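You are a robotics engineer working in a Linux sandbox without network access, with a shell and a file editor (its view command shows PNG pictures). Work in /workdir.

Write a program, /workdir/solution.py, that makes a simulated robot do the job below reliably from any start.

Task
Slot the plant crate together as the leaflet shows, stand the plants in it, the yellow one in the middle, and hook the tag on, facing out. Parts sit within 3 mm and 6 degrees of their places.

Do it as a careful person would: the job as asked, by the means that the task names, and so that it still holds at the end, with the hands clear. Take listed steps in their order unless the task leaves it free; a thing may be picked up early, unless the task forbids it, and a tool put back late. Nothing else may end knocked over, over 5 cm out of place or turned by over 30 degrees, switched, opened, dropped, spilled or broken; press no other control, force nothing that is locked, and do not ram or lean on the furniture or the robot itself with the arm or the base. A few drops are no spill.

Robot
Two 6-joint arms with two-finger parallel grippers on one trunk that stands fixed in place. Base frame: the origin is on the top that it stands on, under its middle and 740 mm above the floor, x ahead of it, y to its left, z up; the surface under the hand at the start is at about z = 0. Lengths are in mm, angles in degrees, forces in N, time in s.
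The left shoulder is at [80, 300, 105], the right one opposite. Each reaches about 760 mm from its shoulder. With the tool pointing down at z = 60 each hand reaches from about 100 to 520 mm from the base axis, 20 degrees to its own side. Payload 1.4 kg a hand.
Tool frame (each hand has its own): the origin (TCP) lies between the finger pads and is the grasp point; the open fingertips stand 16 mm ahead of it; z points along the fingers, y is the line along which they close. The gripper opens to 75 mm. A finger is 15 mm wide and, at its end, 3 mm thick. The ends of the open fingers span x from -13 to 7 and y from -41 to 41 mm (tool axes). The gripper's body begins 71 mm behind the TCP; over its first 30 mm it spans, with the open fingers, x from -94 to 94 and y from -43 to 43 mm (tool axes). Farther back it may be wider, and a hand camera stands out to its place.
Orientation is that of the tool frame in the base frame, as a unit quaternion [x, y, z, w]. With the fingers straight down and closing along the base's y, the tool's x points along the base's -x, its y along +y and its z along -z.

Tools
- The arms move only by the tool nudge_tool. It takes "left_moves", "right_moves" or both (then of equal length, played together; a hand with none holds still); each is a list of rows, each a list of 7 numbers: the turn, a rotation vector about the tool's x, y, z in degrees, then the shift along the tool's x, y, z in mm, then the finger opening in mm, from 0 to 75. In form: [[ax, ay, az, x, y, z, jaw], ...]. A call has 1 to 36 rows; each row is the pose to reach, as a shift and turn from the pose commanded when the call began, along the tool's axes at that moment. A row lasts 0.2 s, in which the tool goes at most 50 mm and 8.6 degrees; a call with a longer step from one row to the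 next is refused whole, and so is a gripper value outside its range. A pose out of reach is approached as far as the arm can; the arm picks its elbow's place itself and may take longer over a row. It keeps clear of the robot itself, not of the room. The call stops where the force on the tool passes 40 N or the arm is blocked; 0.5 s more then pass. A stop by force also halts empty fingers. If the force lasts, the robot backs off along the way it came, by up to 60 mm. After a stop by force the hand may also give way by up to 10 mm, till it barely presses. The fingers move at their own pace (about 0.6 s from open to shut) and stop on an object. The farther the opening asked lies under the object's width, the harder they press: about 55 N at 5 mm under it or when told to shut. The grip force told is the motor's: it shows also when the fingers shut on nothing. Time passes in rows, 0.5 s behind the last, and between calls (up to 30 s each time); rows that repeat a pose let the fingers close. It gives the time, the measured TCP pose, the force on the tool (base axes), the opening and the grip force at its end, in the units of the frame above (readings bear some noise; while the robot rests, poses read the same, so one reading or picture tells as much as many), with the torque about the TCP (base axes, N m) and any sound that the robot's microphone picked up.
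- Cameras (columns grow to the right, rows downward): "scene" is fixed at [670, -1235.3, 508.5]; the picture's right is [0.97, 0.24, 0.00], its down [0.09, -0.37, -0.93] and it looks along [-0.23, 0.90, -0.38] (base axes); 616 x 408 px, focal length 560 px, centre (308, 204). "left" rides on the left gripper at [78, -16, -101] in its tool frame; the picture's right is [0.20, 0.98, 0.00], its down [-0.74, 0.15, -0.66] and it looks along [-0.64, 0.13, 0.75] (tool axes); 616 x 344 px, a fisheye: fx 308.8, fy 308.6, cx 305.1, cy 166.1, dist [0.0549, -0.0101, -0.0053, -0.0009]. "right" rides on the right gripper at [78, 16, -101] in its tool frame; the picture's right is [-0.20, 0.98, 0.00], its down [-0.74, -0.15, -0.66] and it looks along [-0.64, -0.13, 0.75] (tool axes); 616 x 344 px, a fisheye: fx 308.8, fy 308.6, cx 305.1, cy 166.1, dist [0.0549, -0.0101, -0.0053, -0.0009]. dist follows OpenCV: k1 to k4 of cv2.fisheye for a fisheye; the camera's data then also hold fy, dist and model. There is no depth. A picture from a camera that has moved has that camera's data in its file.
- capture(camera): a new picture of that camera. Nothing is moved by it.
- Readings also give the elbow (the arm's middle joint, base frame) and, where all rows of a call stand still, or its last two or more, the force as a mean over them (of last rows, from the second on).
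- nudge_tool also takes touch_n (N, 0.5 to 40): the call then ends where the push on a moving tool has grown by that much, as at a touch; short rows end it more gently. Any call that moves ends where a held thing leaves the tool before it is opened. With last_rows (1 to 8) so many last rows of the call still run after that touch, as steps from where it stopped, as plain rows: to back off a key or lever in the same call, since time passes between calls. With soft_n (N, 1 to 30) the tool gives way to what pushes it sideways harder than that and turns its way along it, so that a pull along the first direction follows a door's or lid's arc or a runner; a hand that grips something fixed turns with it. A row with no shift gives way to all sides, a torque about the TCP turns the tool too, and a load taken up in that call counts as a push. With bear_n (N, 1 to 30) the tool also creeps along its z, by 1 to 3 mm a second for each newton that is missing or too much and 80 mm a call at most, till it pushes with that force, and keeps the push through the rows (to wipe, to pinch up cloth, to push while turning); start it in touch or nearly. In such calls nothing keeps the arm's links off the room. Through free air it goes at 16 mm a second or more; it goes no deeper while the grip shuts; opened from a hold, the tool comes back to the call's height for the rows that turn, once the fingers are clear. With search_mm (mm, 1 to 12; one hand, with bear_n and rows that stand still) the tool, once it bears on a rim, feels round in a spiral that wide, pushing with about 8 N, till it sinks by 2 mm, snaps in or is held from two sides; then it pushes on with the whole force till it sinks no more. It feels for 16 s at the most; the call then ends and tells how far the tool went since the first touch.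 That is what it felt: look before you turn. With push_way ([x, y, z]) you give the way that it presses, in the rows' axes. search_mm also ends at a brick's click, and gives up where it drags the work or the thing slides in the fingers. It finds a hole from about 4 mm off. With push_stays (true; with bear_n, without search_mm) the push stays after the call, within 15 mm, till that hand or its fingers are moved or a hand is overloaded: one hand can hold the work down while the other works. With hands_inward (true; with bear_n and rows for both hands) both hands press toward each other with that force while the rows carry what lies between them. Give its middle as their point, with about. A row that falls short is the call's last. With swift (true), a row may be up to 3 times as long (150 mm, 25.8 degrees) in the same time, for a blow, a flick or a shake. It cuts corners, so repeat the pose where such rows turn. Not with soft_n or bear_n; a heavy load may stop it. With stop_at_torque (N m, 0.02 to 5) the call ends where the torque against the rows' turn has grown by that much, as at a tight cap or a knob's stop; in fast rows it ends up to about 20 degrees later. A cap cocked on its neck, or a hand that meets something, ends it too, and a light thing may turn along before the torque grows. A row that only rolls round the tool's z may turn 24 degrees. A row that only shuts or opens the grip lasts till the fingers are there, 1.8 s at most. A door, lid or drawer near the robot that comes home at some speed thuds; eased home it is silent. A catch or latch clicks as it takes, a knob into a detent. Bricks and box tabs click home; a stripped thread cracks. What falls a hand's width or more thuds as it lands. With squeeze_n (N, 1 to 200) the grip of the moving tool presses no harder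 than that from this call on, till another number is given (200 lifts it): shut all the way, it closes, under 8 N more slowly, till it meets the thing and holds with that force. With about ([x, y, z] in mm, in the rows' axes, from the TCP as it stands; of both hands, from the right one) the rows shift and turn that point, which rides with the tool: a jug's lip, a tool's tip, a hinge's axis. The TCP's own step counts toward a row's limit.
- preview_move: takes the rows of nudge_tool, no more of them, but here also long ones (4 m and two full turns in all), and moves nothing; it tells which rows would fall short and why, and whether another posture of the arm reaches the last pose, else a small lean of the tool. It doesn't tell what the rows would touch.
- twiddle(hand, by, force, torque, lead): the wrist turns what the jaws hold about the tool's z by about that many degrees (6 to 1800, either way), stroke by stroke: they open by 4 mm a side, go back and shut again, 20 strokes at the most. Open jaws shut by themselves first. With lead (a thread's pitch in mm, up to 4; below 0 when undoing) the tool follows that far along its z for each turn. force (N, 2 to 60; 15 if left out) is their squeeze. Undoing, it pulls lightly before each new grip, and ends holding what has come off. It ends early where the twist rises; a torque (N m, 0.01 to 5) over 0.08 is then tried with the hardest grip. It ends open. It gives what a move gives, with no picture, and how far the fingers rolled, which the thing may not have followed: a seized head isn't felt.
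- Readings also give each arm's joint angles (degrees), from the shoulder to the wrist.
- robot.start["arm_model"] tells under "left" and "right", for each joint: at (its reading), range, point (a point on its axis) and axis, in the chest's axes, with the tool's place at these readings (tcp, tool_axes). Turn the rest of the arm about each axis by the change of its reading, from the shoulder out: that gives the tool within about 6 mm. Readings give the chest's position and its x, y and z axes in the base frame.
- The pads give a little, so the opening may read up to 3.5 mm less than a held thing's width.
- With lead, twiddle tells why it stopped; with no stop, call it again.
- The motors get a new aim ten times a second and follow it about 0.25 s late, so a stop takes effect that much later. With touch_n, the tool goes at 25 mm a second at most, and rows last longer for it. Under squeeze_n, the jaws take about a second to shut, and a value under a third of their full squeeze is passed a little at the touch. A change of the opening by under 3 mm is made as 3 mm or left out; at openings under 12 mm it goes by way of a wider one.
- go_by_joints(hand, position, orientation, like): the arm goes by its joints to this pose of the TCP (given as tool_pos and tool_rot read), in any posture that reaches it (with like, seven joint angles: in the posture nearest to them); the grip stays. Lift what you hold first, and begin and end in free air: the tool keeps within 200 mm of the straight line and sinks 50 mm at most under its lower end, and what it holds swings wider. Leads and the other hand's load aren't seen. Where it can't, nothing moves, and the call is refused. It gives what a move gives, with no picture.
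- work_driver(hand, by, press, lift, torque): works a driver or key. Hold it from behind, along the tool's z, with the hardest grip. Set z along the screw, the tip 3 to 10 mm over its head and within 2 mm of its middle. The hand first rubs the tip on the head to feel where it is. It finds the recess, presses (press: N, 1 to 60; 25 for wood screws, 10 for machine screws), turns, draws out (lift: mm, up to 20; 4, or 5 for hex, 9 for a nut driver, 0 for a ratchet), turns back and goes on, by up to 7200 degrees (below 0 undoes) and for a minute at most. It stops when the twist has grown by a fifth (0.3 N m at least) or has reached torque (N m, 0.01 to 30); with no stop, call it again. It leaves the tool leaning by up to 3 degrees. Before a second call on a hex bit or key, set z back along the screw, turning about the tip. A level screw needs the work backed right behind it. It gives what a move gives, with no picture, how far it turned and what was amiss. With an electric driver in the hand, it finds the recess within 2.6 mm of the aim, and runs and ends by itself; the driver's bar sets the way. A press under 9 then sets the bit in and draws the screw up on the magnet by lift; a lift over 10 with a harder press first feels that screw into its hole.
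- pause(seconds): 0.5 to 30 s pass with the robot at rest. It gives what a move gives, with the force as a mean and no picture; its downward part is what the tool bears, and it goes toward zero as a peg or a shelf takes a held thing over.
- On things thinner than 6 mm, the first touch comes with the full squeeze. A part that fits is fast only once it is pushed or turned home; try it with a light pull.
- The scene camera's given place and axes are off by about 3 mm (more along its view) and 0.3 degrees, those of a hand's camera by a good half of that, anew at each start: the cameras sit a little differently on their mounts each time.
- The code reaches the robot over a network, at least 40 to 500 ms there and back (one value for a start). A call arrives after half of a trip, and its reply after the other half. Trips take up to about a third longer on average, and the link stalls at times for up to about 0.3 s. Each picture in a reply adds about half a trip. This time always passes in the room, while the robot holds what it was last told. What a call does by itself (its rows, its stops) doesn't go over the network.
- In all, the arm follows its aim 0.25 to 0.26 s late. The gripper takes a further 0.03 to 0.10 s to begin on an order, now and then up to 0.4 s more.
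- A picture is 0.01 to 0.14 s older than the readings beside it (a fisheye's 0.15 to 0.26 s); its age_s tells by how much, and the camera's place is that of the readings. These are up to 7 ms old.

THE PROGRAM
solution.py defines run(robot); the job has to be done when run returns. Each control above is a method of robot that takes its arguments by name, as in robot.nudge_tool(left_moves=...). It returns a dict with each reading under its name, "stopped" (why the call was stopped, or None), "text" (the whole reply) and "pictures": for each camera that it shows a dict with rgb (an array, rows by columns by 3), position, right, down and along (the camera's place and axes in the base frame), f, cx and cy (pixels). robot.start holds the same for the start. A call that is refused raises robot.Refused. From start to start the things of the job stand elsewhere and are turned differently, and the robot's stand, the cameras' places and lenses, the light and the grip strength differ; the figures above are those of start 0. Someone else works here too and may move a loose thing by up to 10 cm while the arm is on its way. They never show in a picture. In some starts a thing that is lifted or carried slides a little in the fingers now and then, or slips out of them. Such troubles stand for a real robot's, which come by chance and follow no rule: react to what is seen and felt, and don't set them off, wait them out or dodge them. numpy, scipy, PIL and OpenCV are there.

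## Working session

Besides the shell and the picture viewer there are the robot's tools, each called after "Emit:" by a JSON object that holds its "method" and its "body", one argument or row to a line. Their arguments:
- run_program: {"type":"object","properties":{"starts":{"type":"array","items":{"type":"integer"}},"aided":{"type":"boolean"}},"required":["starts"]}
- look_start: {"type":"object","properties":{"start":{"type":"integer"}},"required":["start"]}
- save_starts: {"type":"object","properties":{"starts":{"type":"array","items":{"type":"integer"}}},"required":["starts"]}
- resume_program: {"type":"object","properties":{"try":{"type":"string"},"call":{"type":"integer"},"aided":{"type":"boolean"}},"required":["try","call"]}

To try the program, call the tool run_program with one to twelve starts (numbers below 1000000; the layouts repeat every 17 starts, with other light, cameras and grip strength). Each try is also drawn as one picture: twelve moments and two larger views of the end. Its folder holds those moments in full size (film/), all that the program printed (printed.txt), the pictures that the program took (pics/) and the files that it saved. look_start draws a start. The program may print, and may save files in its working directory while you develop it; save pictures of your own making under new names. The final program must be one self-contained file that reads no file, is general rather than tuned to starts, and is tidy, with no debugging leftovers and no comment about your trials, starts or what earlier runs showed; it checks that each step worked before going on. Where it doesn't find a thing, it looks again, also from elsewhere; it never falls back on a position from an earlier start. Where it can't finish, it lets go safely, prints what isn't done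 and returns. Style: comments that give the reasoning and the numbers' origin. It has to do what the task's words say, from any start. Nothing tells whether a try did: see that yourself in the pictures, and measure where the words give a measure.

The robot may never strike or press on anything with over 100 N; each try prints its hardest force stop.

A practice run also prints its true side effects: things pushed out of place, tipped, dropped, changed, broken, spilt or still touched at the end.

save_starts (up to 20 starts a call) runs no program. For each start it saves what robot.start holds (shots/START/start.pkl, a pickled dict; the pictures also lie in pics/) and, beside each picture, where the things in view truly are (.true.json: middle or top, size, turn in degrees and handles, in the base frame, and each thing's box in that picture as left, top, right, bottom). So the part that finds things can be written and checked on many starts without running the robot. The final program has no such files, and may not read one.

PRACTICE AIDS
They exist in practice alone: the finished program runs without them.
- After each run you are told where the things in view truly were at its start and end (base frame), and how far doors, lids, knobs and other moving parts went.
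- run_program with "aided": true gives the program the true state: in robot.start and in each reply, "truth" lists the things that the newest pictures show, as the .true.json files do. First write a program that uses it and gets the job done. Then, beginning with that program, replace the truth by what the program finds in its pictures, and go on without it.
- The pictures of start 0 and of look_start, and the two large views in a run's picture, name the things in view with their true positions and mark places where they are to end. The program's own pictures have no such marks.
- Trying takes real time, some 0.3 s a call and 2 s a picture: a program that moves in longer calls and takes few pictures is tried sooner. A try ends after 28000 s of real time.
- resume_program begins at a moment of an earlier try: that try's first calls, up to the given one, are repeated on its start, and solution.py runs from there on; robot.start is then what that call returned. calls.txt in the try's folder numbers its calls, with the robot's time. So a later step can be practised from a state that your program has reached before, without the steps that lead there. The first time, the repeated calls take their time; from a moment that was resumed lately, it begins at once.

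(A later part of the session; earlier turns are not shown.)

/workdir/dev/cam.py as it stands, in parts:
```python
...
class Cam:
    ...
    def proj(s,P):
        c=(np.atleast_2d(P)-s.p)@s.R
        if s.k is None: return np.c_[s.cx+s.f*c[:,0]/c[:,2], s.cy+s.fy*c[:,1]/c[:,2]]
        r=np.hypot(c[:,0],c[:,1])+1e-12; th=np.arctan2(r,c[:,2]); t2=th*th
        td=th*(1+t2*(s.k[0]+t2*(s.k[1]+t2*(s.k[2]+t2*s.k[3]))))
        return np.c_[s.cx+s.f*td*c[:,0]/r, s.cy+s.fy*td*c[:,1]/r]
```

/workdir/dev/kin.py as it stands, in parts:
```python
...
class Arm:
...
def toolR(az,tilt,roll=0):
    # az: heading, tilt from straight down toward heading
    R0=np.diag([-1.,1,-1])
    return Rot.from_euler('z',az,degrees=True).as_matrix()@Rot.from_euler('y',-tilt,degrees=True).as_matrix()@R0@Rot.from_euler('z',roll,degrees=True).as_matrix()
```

```bash
cd /workdir; ls runs/003_start0 runs/003_start0/pics; grep -v '^left_\|^chest\|elbow\|gripper_force\|width' runs/003_start0/printed.txt | cut -c1-700 | head -70; cat runs/003_start0/calls.txt | head -8
cat > dev/mont.py <<'E'
import cv2,sys,numpy as np,glob,os
def mont(files,out,cols=3,scale=1.0,rot=False,label=True):
    ims=[]
    for f in files:
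        im=cv2.imread(f) if isinstance(f,str) else f
        if rot: im=im[::-1,::-1].copy()
        im=cv2.resize(im,None,fx=scale,fy=scale,interpolation=cv2.INTER_CUBIC if scale>1 else cv2.INTER_AREA)
        if label and isinstance(f,str): cv2.putText(im,os.path.basename(f)[:-4],(4,14),0,0.5,(0,0,255),1)
        ims.append(im)
    h=max(i.shape[0] for i in ims); w=max(i.shape[1] for i in ims)
    ims=[cv2.copyMakeBorder(i,0,h-i.shape[0],0,w-i.shape[1],0) for i in ims]
    while len(ims)%cols: ims.append(np.zeros_like(ims[0]))
    cv2.imwrite(out,np.vstack([np.hstack(ims[i:i+cols]) for i in range(0,len(ims),cols)]))
if __name__=='__main__':
    mont(sys.argv[4:],sys.argv[1],int(sys.argv[2]),float(sys.argv[3]))
E
python3 dev/mont.py v/a.png 3 1 runs/003_start0/pics/*right.png
```

```text
runs/003_start0:
calls.txt
film
film.png
pics
printed.txt
solution.py

runs/003_start0/pics:
000_left.json
000_left.png
000_right.json
000_right.png
000_scene.json
000_scene.png
002_right.json
002_right.png
006_right.json
006_right.png
009_right.json
009_right.png
011_right.json
011_right.png
013_right.json
013_right.png
015_right.json
015_right.png
018_right.json
018_right.png
020_right.json
020_right.png
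022_right.json
022_right.png
025_right.json
025_right.png
027_right.json
027_right.png
029_right.json
029_right.png
031_right.json
031_right.png
034_right.json
034_right.png
036_right.json
036_right.png
038_right.json
038_right.png
040_scene.json
040_scene.png
/workdir/runs/003_start0 ['.link', 'solution.py', 'printed.txt', 'pics'] True ['Refused', 'start']
[{'name': 'crate floor', 'centre': [467.0, -282.0, 10.0], 'size': [252.0, 118.0, 20.0], 'yaw': -39.0, 'tilt': 0, 'foot_top_z': [0.0, 20.0]}, {'name': 'grooved corner post', 'centre': [91.0, -97.0, 44.0], 'size': [24.0, 24.0, 69.0], 'yaw': -41.0, 'tilt': 0, 'foot_top_z': [9.0, 78.0]}, {'name': 'grooved corner post', 'centre': [130.0, -131.0, 44.0], 'size': [24.0, 24.0, 69.0], 'yaw': 49.0, 'tilt': 0, 'foot_top_z': [9.0, 78.0]}, {'name': 'grooved corner post', 'centre': [169.0, -165.0, 44.0], 'size': [24.0, 24.0, 69.0], 'yaw': 49.0, 'tilt': 0, 'foot_top_z': [9.0, 78.0]}, {'name': 'grooved corner post', 'centre': [209.0, -199.0, 44.0], 'size': [24.0, 24.0, 69.0], 'yaw': -41.0, 'tilt': 0, 'foot_t
GO [330, -330, 200] 0 30 1.2753901481628418
time: 1.5
right_tool_pos: [331.6, -330.7, 200.6]
right_tool_rot: [0.0, 0.966, 0.0, 0.258]
right_contact_force: [2.2, -1.5, 4.0]
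right_moment: [-0.02, -0.08, 0.08]
right_joint angles: [-7.7, -15.3, 0.0, 102.6, 63.0, 86.1, -6.7]
cap 1.2894222736358643 taken dict_keys(['stopped', 'text', 'taken', 'truth', 'pictures'])
nudge 0.9698641300201416 time: 2.9
right_tool_pos: [320.6, -329.8, 214.4]
right_tool_rot: [0.0, 0.967, 0.001, 0.255]
right_contact_force: [-1.6, 0.9, -5.2]
right_moment: [-0.01, -0.12, -0.04]
right_joint angles: [-7.9, -16.3, 0.0, 99.9, 67.2, 86.0, -6.8]
right joints allow a turn about the tool's z of: [130.0, -120.0]
{'stopped': None, 'text': 'every row is in reach', 'every row is in reach': '', 'truth': [{'name': 'crate floor', 'centre': [467.0, -282.0, 10.0], 'size': [252.0, 118.0, 20.0], 'yaw': -39.0, 'tilt': 0, 'foot_top_z': [0.0, 20.0]}, {'name': 'grooved corner post', 'centre': [91.0, -97.0, 44.0], 'size': [24.0, 24.0, 69.0], 'yaw': -41.0, 'tilt': 0, 'foot_top_z': [9.0, 78.0]}, {'name': 'grooved corner post', 'centre': [130.0, -131.0, 44.0], 'size': [24.0, 24.0, 69.0], 'yaw': 49.0, 'tilt': 0, 'foot_top_z': [9.0, 78.0]}, {'name': 'grooved corner post', 'centre': [169.0, -165.0, 44.0], 'size': [24.0, 24.0, 69.0], 'yaw': 49.0, 'tilt': 0, 'foot_top_z': [9.0, 78.0]}, {'name': 'grooved corner post', 'cen
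GO [400, -150, 230] 45 45 1.0311343669891357
time: 4.4
right_tool_pos: [398.5, -152.4, 229.3]
right_tool_rot: [-0.347, 0.857, 0.145, 0.351]
right_contact_force: [-4.6, 0.0, -4.4]
right_moment: [-0.06, 0.09, -0.07]
right_joint angles: [17.5, -4.7, 0.0, 93.4, 49.9, 71.4, -19.5]
cap 1.0738646984100342 taken dict_keys(['stopped', 'text', 'taken', 'truth', 'pictures'])
GO [430, -110, 250] 45 45 0.9745786190032959
time: 5.9
right_tool_pos: [429.5, -110.9, 250.1]
right_tool_rot: [-0.352, 0.853, 0.147, 0.355]
right_contact_force: [-4.2, -2.2, -4.7]
right_moment: [0.05, -0.06, 0.05]
right_joint angles: [22.5, 5.5, 0.0, 78.7, 52.9, 74.3, -16.1]
cap 1.3725318908691406 taken dict_keys(['stopped', 'text', 'taken', 'truth', 'pictures'])
GO [500, -190, 250] 45 45 1.0081007480621338
time: 7.5
right_tool_pos: [499.0, -189.4, 250.1]
right_tool_rot: [-0.353, 0.854, 0.145, 0.354]
right_contact_force: [-7.1, 1.2, -5.7]
right_moment: [-0.04, -0.08, -0.09]
right_joint angles: [7.5, 18.4, 0.0, 61.7, 61.3, 64.6, -28.5]
cap 0.8982393741607666 taken dict_keys(['stopped', 'text', 'taken', 'truth', 'pictures'])
GO [370, -50, 250] 45 45 1.0705125331878662
time: 9.2
right_tool_pos: [372.1, -50.5, 250.2]
right_tool_rot: [-0.353, 0.854, 0.145, 0.353]
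right_contact_force: [5.7, 3.3, 4.8]
right_moment: [-0.08, 0.08, 0.05]
right_joint angles: [36.9, 0.8, 0.0, 83.8, 50.7, 84.4, -5.7]
cap 0.9875881671905518 taken dict_keys(['stopped', 'text', 'taken', 'truth', 'pictures'])
GO [430, -200, 180] 45 35 1.0577642917633057
time: 10.8
right_tool_pos: [431.9, -198.1, 183.2]
right_tool_rot: [-0.365, 0.879, 0.112, 0.285]
right_contact_force: [1.7, 0.1, 1.7]
right_moment: [-0.03, -0.01, -0.08]
right_joint angles: [10.4, 5.6, 0.0, 89.1, 54.5, 71.2, -29.5]
cap 1.2127840518951416 taken dict_keys(['stopped', 'text', 'taken', 'truth', 'pictures'])
GO [230, -150, 170] 45 20 1.0435688495635986
time: 12.4
right_tool_pos: [231.7, -148.4, 170.4]
right_tool_rot: [-0.378, 0.909, 0.068, 0.162]
right_contact_force: [2.9, 1.9, 3.7]
right_moment: [0.1, -0.04, 0.08]
right_joint angles: [41.0, -17.4, 0.0, 108.8, 68.5, 88.4, -3.9]
cap 1.1497337818145752 taken dict_keys(['stopped', 'text', 'taken', 'truth', 'pictures'])
GO [190, -130, 130] 45 10 0.9496450424194336
time: 13.8
right_tool_pos: [191.0, -129.8, 132.2]
right_tool_rot: [-0.381, 0.92, 0.037, 0.086]
1 1.5 s go_by_joints
2 1.7 s capture
3 2.9 s nudge_tool
4 3.1 s preview_move
5 4.4 s go_by_joints
6 4.6 s capture
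7 5.9 s go_by_joints
8 6.3 s capture
```

View /workdir/v/a.png

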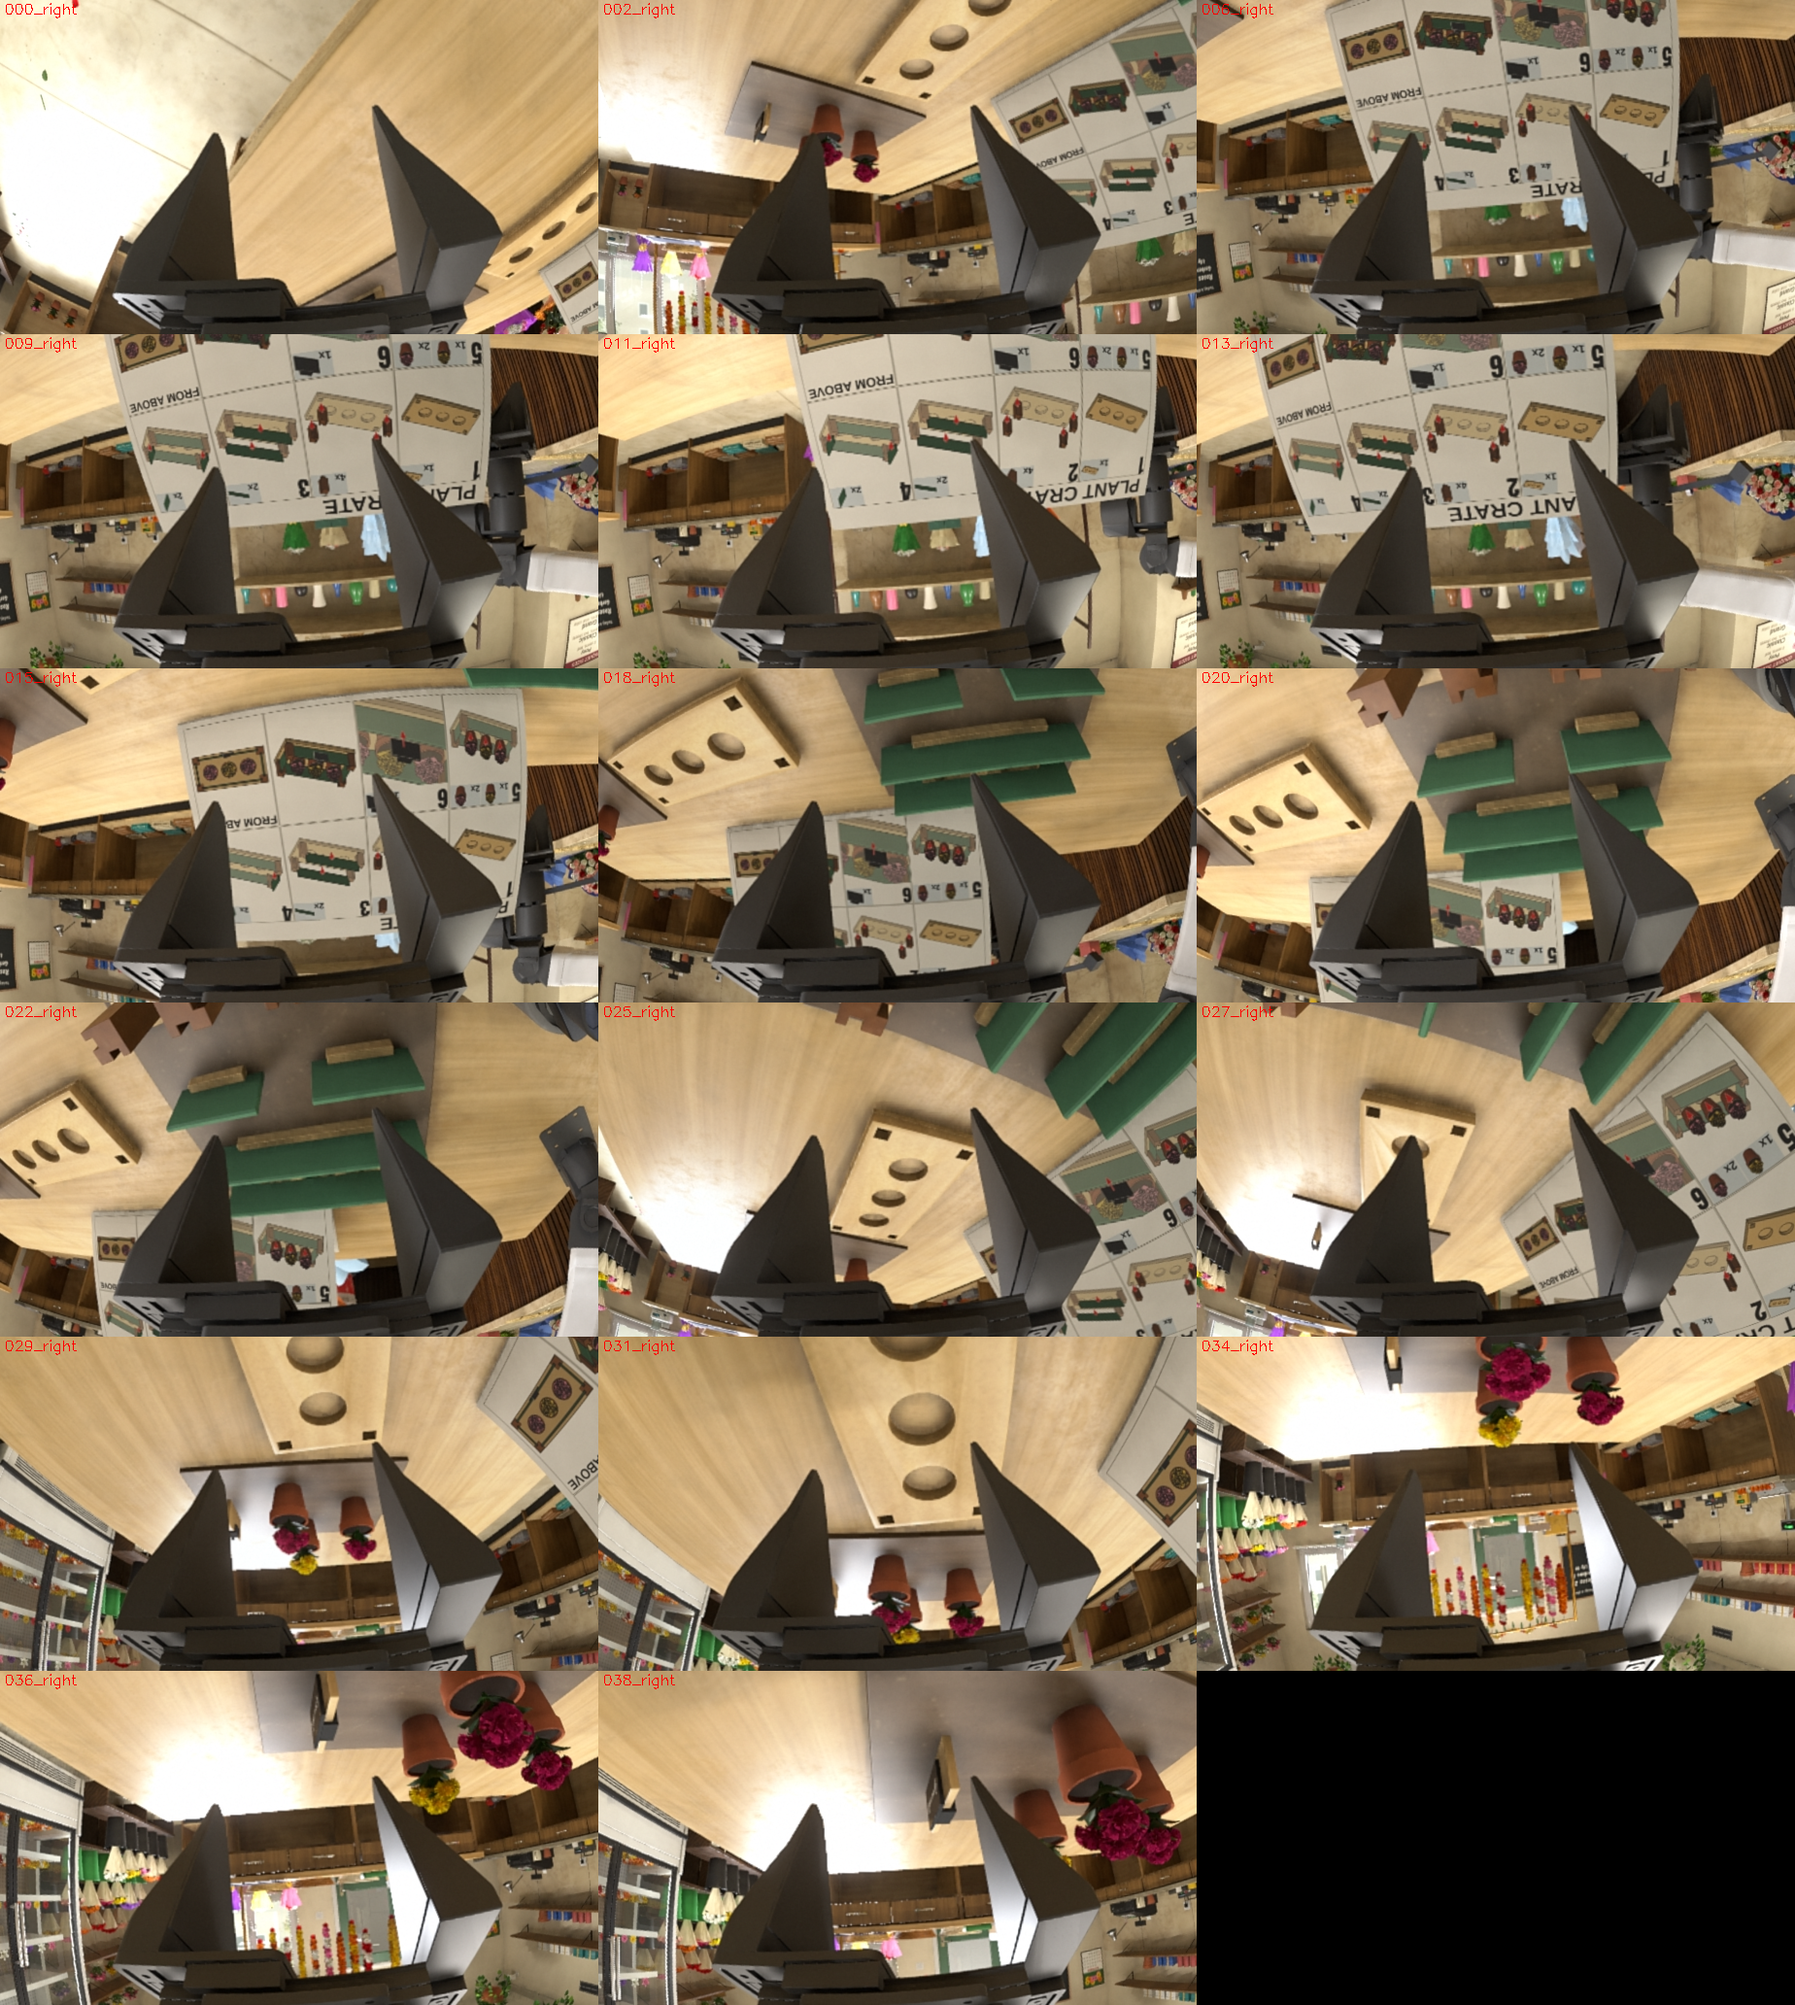

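```bash
cd /workdir; python3 - <<'E'
import cv2, numpy as np
P='runs/003_start0/pics/'
def z(n,x0,x1,y0,y1,k):
    im=cv2.imread(P+f'{n:03d}_right.png')[y0:y1,x0:x1][::-1,::-1]
    return cv2.resize(im,None,fx=k,fy=k,interpolation=cv2.INTER_CUBIC)
a=z(15,180,540,15,150,4.5); b=z(9,130,490,45,185,4.5)
cv2.imwrite('v/a.png',np.vstack([b,a]))
E
```

```text
(no output)
```

View /workdir/v/a.png

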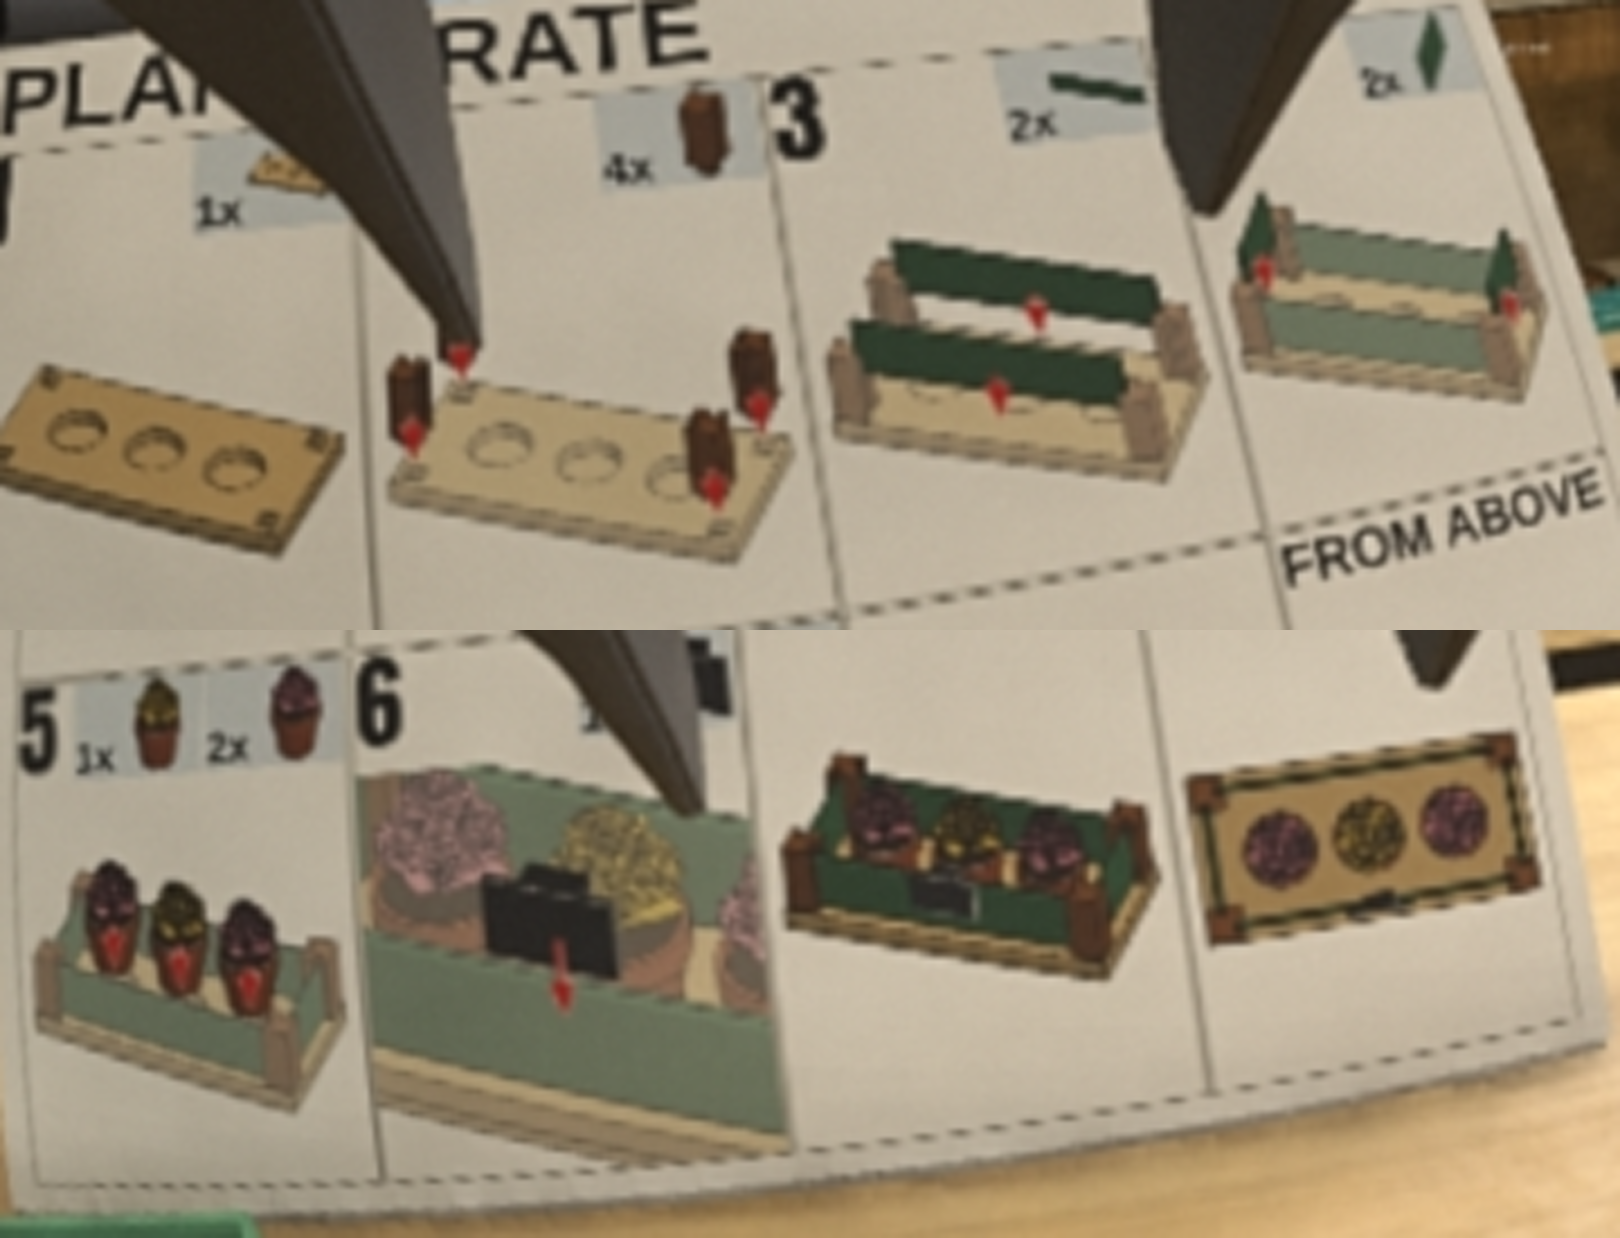

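```bash
cd /workdir; cat runs/003_start0/pics/031_right.json; python3 - <<'E'
import sys; sys.path.insert(0,'dev')
from kin import *; from cam import *; from mont import mont
T=json.load(open('shots/0/pics/000_scene.true.json'))['things']
outs=[]
for n in [18,22,25,29,31,38]:
    d=json.load(open(f'runs/003_start0/pics/{n:03d}_right.json')); c=Cam(d)
    im=cv2.resize(cv2.imread(f'runs/003_start0/pics/{n:03d}_right.png'),None,fx=1.5,fy=1.5)
    for t in T:
        if 'leaf' in t['name'] or 'board' in t['name']: continue
        R=Rot.from_euler('z',t['yaw'],degrees=True).as_matrix(); h=np.array(t['size'])/2
        for ax in range(3):
            o=[a for a in range(3) if a!=ax]
            for s1 in(-1,1):
                for s2 in(-1,1):
                    P=np.zeros((12,3)); P[:,ax]=np.linspace(-1,1,12); P[:,o[0]]=s1; P[:,o[1]]=s2
                    u=c.proj((P*h)@R.T+t['centre'])*1.5+0.25
                    if np.abs(u).max()<3000: cv2.polylines(im,[u.astype(np.int32)],False,(255,0,0),1)
    outs.append(im)
mont(outs,'v/a.png',2)
E
```

```text
{"position": [377.6, -206.9, 177.9], "right": [0.7719, 0.6345, 0.0402], "down": [0.3733, -0.5034, 0.7793], "along": [0.5147, -0.5865, -0.6254], "f": 308.8, "cx": 305.1, "cy": 166.1, "fy": 308.6, "dist": [0.0549, -0.0101, -0.0053, -0.0009], "model": "fisheye", "age_s": 0.245}
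```

View /workdir/v/a.png

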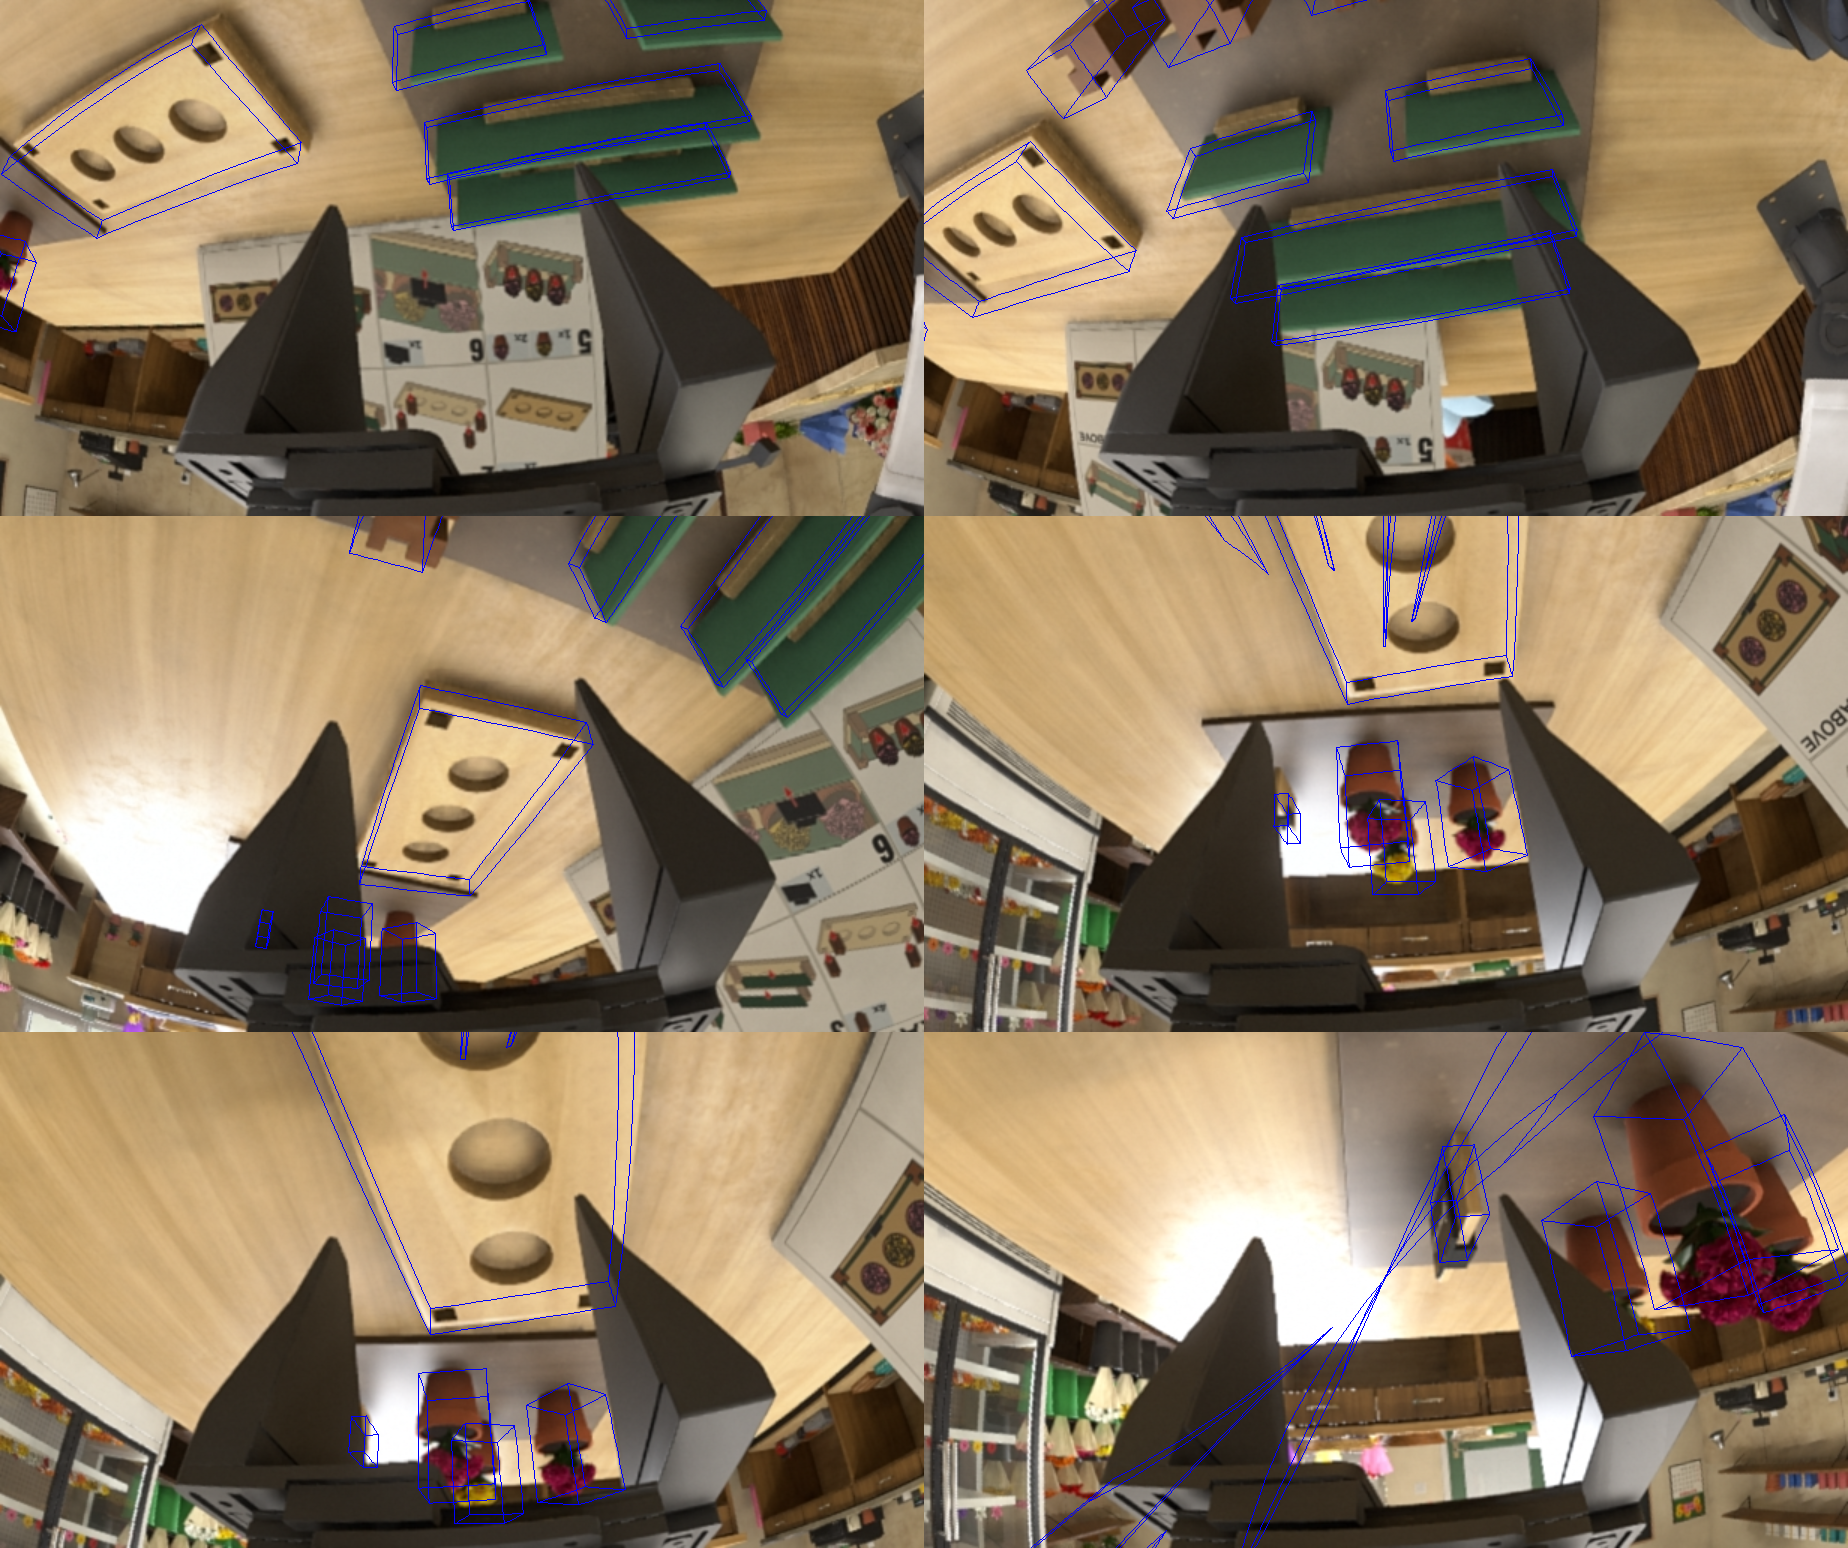

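```bash
cd /workdir; cat > dev/lib0.py <<'E'
import numpy as np, pickle, time
from scipy.spatial.transform import Rotation as Rot
from kin import Arm, toolR
np.set_printoptions(precision=1,suppress=True,linewidth=200)
def pose(R,p):
    T=np.eye(4); T[:3,:3]=R; T[:3,3]=p; return T
def P(p,az,tilt,roll=0): return pose(toolR(az,tilt,roll),p)
def shifted(T,d):
    T=T.copy(); T[:3,3]+=d; return T
def inv(T): return pose(T[:3,:3].T,-T[:3,:3].T@T[:3,3])
def rv(R): return np.degrees(Rot.from_matrix(R[:3,:3]).as_rotvec())
LOG=[]
class Hand:
    def __init__(s,robot,side):
        s.r=robot; s.side=side; s.arm=Arm(robot.start,side); s.take(robot.start); s.cmd=s.T.copy(); s.jaw=75
    def take(s,r):
        k=s.side
        s.T=pose(Rot.from_quat(r[k+'_tool_rot']).as_matrix(),r[k+'_tool_pos']); s.q=np.array(r[k+'_joint angles'])[[0,1,3,4,5,6]]
        s.F=np.array(r[k+'_contact_force']); s.M=np.array(r[k+'_moment']); s.w=r[k+'_width']; s.gf=r[k+'_gripper_force']; s.last=r
    def log(s,kind):
        LOG.append(dict(kind=kind,side=s.side,cmd=s.cmd.copy(),T=s.T.copy(),q=s.q,F=s.F,M=s.M,w=s.w,stopped=s.last['stopped'],text=s.last['text']))
    def show(s,tag=''):
        print(tag,'p',s.T[:3,3],'err',s.T[:3,3]-s.cmd[:3,3],rv(s.T@inv(s.cmd)),'F',s.F,'w',s.w,s.gf,'q',s.q,s.last['stopped'] or '')
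    def go(s,T):
        try: r=s.r.go_by_joints(hand=s.side,position=T[:3,3].tolist(),orientation=Rot.from_matrix(T[:3,:3]).as_quat().tolist())
        except s.r.Refused as e: print('refused',T[:3,3],e); return False
        s.cmd=T.copy(); s.take(r); s.log('go'); return True
    def move(s,T,jaw=None,step=30,hold=0,**kw):
        if jaw is not None: s.jaw=jaw
        D=inv(s.cmd)@T; w=rv(D); d=D[:3,3]
        n=int(max(1,np.ceil(np.linalg.norm(d)/step),np.ceil(np.linalg.norm(w)/7)))
        rows=[np.r_[w*i/n,d*i/n,s.jaw].tolist() for i in list(range(1,n+1))+[n]*hold]
        r=s.r.nudge_tool(**{s.side+'_moves':rows},**kw)
        s.cmd=T.copy(); s.take(r); s.log('move')
        if r['stopped']: s.cmd=s.T.copy()
        return r
    def pic(s,cam=None,tag=''):
        r=s.r.capture(camera=cam or s.side); p=r['pictures'][cam or s.side]
        LOG.append(dict(kind='pic',cam=cam or s.side,pic=p,T=s.T.copy(),q=s.q,w=s.w,truth=r.get('truth'),tag=tag))
        return p
def save(): pickle.dump(LOG,open('log.pkl','wb'))
E
cat > solution.py <<'E'
import sys; sys.path.insert(0,'/workdir/dev')
from lib0 import *
def run(robot):
    try: main(robot)
    finally: save()
def main(robot):
    H=Hand(robot,'right'); L=Hand(robot,'left')
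    H.go(P([330,-330,160],0,20))
    def look(p,az,t,tag):
        H.move(P(p,az,t),step=40); H.show(tag); H.pic(tag=tag)
    look([380,-220,130],-39,5,'floor')
    look([400,-230,80],-39,5,'floor')
    look([370,-210,45],-39,10,'floor')
    look([400,-300,45],-39,35,'floor')
    look([440,-320,45],20,35,'floor')
    look([440,-290,100],45,0,'floor')
    look([440,-290,100],0,5,'floor')
    look([300,-240,120],-10,0,'floor')
    look([215,-195,125],49,0,'posts')
    look([175,-160,110],49,10,'posts')
    look([135,-125,110],49,10,'posts')
    look([150,-150,110],100,10,'posts')
    look([190,-170,115],139,0,'posts')
    look([260,-120,100],139,10,'slats')
    look([280,-20,100],139,10,'slats')
    look([280,-50,100],49,20,'slats')
    look([215,-190,120],-20,0,'posts')
    # pick post 4
    G=P([209,-199,62],-41,15)
    H.move(shifted(G,[0,0,50]),jaw=45); H.show(); H.pic(tag='pre')
    H.move(G,step=15); H.show(); H.pic(tag='at')
    H.move(G,jaw=0,hold=2); H.show(); print(H.last['text']); H.pic(tag='grip')
    H.move(shifted(G,[0,0,60]),step=10); H.show(); print(H.last['text']); H.pic(tag='lift')
    L.go(P([280,70,270],-90,55)); L.show()
    for az,t in [(-41,15),(0,15),(45,15),(90,15),(90,60),(0,60)]:
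        H.move(P([280,-10,225],az,t)); H.show(); L.pic(tag='post'); 
    H.pic(tag='held')
    # friction data above the floor
    B=P([400,-230,110],-39,15)
    H.move(B); H.show()
    for ax in range(3):
        for v in [2,4,6,8,6,4,2,0,-2,-4,-6,-8,-4,0]:
            d=np.zeros(3); d[ax]=v
            H.move(shifted(B,d)); H.show(f'ax{ax} {v}')
E
```

```text
(no output)
```

Emit:
{"method": "run_program", "body": {
  "starts": [0],
  "aided": true
}}

```text
start 0: the program ran to its end; ended at 107 s after 100 calls; force stops 0; side effects: crate post4 is still touched; crate leaflet is still touched; picture: runs/004_start0/film.png
truly, at the start (base frame, mm): crate floor middle [467.0, -282.0, 10.0], turned -39.0 degrees; grooved corner post middle [91.0, -97.0, 44.0], turned -41.0 degrees; grooved corner post middle [130.0, -131.0, 44.0], turned 49.0 degrees; grooved corner post middle [169.0, -165.0, 44.0], turned 49.0 degrees; grooved corner post middle [209.0, -199.0, 44.0], turned -41.0 degrees; long slat middle [301.0, 26.0, 33.0], turned -41.0 degrees; long slat middle [261.0, -19.0, 33.0], turned -41.0 degrees; end slat middle [165.0, -42.0, 33.0], turned -41.0 degrees; end slat middle [253.0, -118.0, 33.0], turned -41.0 degrees; pink dwarf dianthus middle [603.0, -474.0, 54.0], turned 44.0 degrees; yellow dwarf dianthus middle [700.0, -548.0, 54.0], turned 114.0 degrees; pink dwarf dianthus middle [710.0, -442.0, 54.0], turned -176.0 degrees; chalk tag middle [579.0, -580.0, 34.0], turned -46.0 degrees; plant crate leaflet middle [563.0, 4.0, 133.0], turned -45.0 degrees; crate timber board middle [222.0, -65.0, 10.0], turned -41.0 degrees
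truly, at the end (base frame, mm): crate floor middle [467.0, -282.0, 10.0], turned -39.0 degrees; grooved corner post middle [89.0, -97.0, 44.0], turned -41.0 degrees; grooved corner post middle [128.0, -131.0, 44.0], turned 49.0 degrees; grooved corner post middle [167.0, -166.0, 44.0], turned 49.0 degrees; grooved corner post middle [361.0, -315.0, 38.0], turned -38.0 degrees; long slat middle [297.0, 22.0, 33.0], turned -41.0 degrees; long slat middle [258.0, -23.0, 33.0], turned -41.0 degrees; end slat middle [162.0, -44.0, 33.0], turned -41.0 degrees; end slat middle [248.0, -122.0, 33.0], turned -41.0 degrees; pink dwarf dianthus middle [603.0, -474.0, 54.0], turned 44.0 degrees; yellow dwarf dianthus middle [700.0, -548.0, 54.0], turned 114.0 degrees; pink dwarf dianthus middle [710.0, -442.0, 54.0], turned -176.0 degrees; chalk tag middle [579.0, -580.0, 34.0], turned -46.0 degrees; crate timber board middle [219.0, -66.0, 10.0], turned -41.0 degrees; plant crate leaflet middle [500.0, -62.0, 162.0], turned -37.0 degrees; crate plant board middle [652.0, -511.0, 24.0], turned -46.0 degrees
.8] w 23.0 54.8 q [ -3.9   5.8 112.3  49.6  98.5  34.2] 
ax1 -8 p [ 366.3 -323.6   61.3] err [-33.7 -85.6 -48.7] [ 0.1  0.1 -0.1] F [-0.4  0.7 -0.3] w 23.0 55.0 q [ -4.3   5.8 112.2  49.6  98.4  33.8] 
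ax1 -4 p [ 366.6 -321.6   61. ] err [-33.4 -87.6 -49. ] [ 0.1  0.1 -0.2] F [-4.9 -0.6 -2.1] w 23.0 54.8 q [ -4.1   5.8 112.2  49.6  98.4  34.2] 
ax1 0 p [ 367.2 -316.6   61.1] err [-32.8 -86.6 -48.9] [ 0.3 -0.1  0. ] F [-0.7 -0.7 -0.2] w 23.0 54.8 q [ -3.2   5.8 112.3  49.6  98.5  34.9] 
ax2 2 p [ 366.9 -316.8   61.5] err [-33.1 -86.8 -50.5] [ 0.2 -0.1 -0.1] F [-1.   0.2 -0.8] w 23.0 55.0 q [ -3.2   5.8 112.2  49.8  98.4  34.9] 
ax2 4 p [ 366.8 -316.6   62.3] err [-33.2 -86.6 -51.7] [ 0.2  0.1 -0.1] F [-0.5 -0.3 -0.9] w 23.0 55.0 q [ -3.2   5.8 112.   50.   98.4  34.9] 
ax2 6 p [ 366.6 -316.8   64.5] err [-33.4 -86.8 -51.5] [ 0.3  0.2 -0.1] F [-0.4 -0.2 -1.5] w 23.0 55.2 q [ -3.2   5.8 111.5  50.6  98.4  34.9] 
ax2 8 p [ 366.5 -316.7   66. ] err [-33.5 -86.7 -52. ] [0.3 0.3 0. ] F [-0.7 -0.9 -1. ] w 23.0 55.0 q [ -3.2   5.7 111.2  51.1  98.4  34.9] 
ax2 6 p [ 367.  -316.7   66. ] err [-33.  -86.7 -50. ] [0.2 0.2 0. ] F [0.7 0.3 0.2] w 23.0 55.3 q [ -3.2   5.7 111.2  51.   98.4  34.9] 
ax2 4 p [ 367.6 -316.5   65.1] err [-32.4 -86.5 -48.9] [ 0.2 -0.   0. ] F [-1.8 -0.4 -1.1] w 23.0 54.9 q [ -3.2   5.8 111.4  50.6  98.4  34.9] 
ax2 2 p [ 368.2 -316.3   64.1] err [-31.8 -86.3 -47.9] [ 0.2 -0.3  0. ] F [ 4.5 -1.5  2.5] w 23.0 55.1 q [ -3.1   5.7 111.7  50.1  98.4  35. ] 
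ax2 0 p [ 368.8 -316.9   63.3] err [-31.2 -86.9 -46.7] [ 0.3 -0.4 -0.1] F [ 0.7 -0.2  1.4] w 23.0 55.1 q [ -3.2   5.8 111.8  49.8  98.4  35. ] 
ax2 -2 p [ 367.7 -316.1   60.9] err [-32.3 -86.1 -47.1] [ 0.2 -0.3  0. ] F [-0.6 -0.8 -0.4] w 23.0 55.0 q [ -3.1   5.7 112.4  49.4  98.5  35. ] 
ax2 -4 p [ 367.7 -316.6   59.7] err [-32.3 -86.6 -46.3] [ 0.2 -0.3  0. ] F [ 0.3 -0.2  0.1] w 23.0 54.7 q [ -3.2   5.8 112.6  49.   98.4  35. ] 
ax2 -6 p [ 367.4 -316.6   57.6] err [-32.6 -86.6 -46.4] [ 0.2 -0.3  0. ] F [ 0.5 -0.7  1.4] w 23.0 54.9 q [ -3.2   5.9 113.   48.5  98.4  35. ] 
ax2 -8 p [ 368.4 -316.3   55.8] err [-31.6 -86.3 -46.2] [ 0.3 -0.4  0. ] F [ 1.9 -0.7  1.8] w 23.0 54.9 q [ -3.1   6.1 113.1  48.1  98.4  35. ] 
ax2 -4 p [ 367.5 -316.4   56. ] err [-32.5 -86.4 -50. ] [ 0.3 -0.1  0. ] F [-1.  -0.4 -1.4] w 23.0 54.8 q [ -3.2   6.1 113.1  48.4  98.4  35. ] 
ax2 0 p [ 366.4 -316.    58.9] err [-33.6 -86.  -51.1] [0.3 0.3 0. ] F [-1.4  0.  -2. ] w 23.0 55.0 q [ -3.1   6.1 112.4  49.5  98.5  35. ]
```

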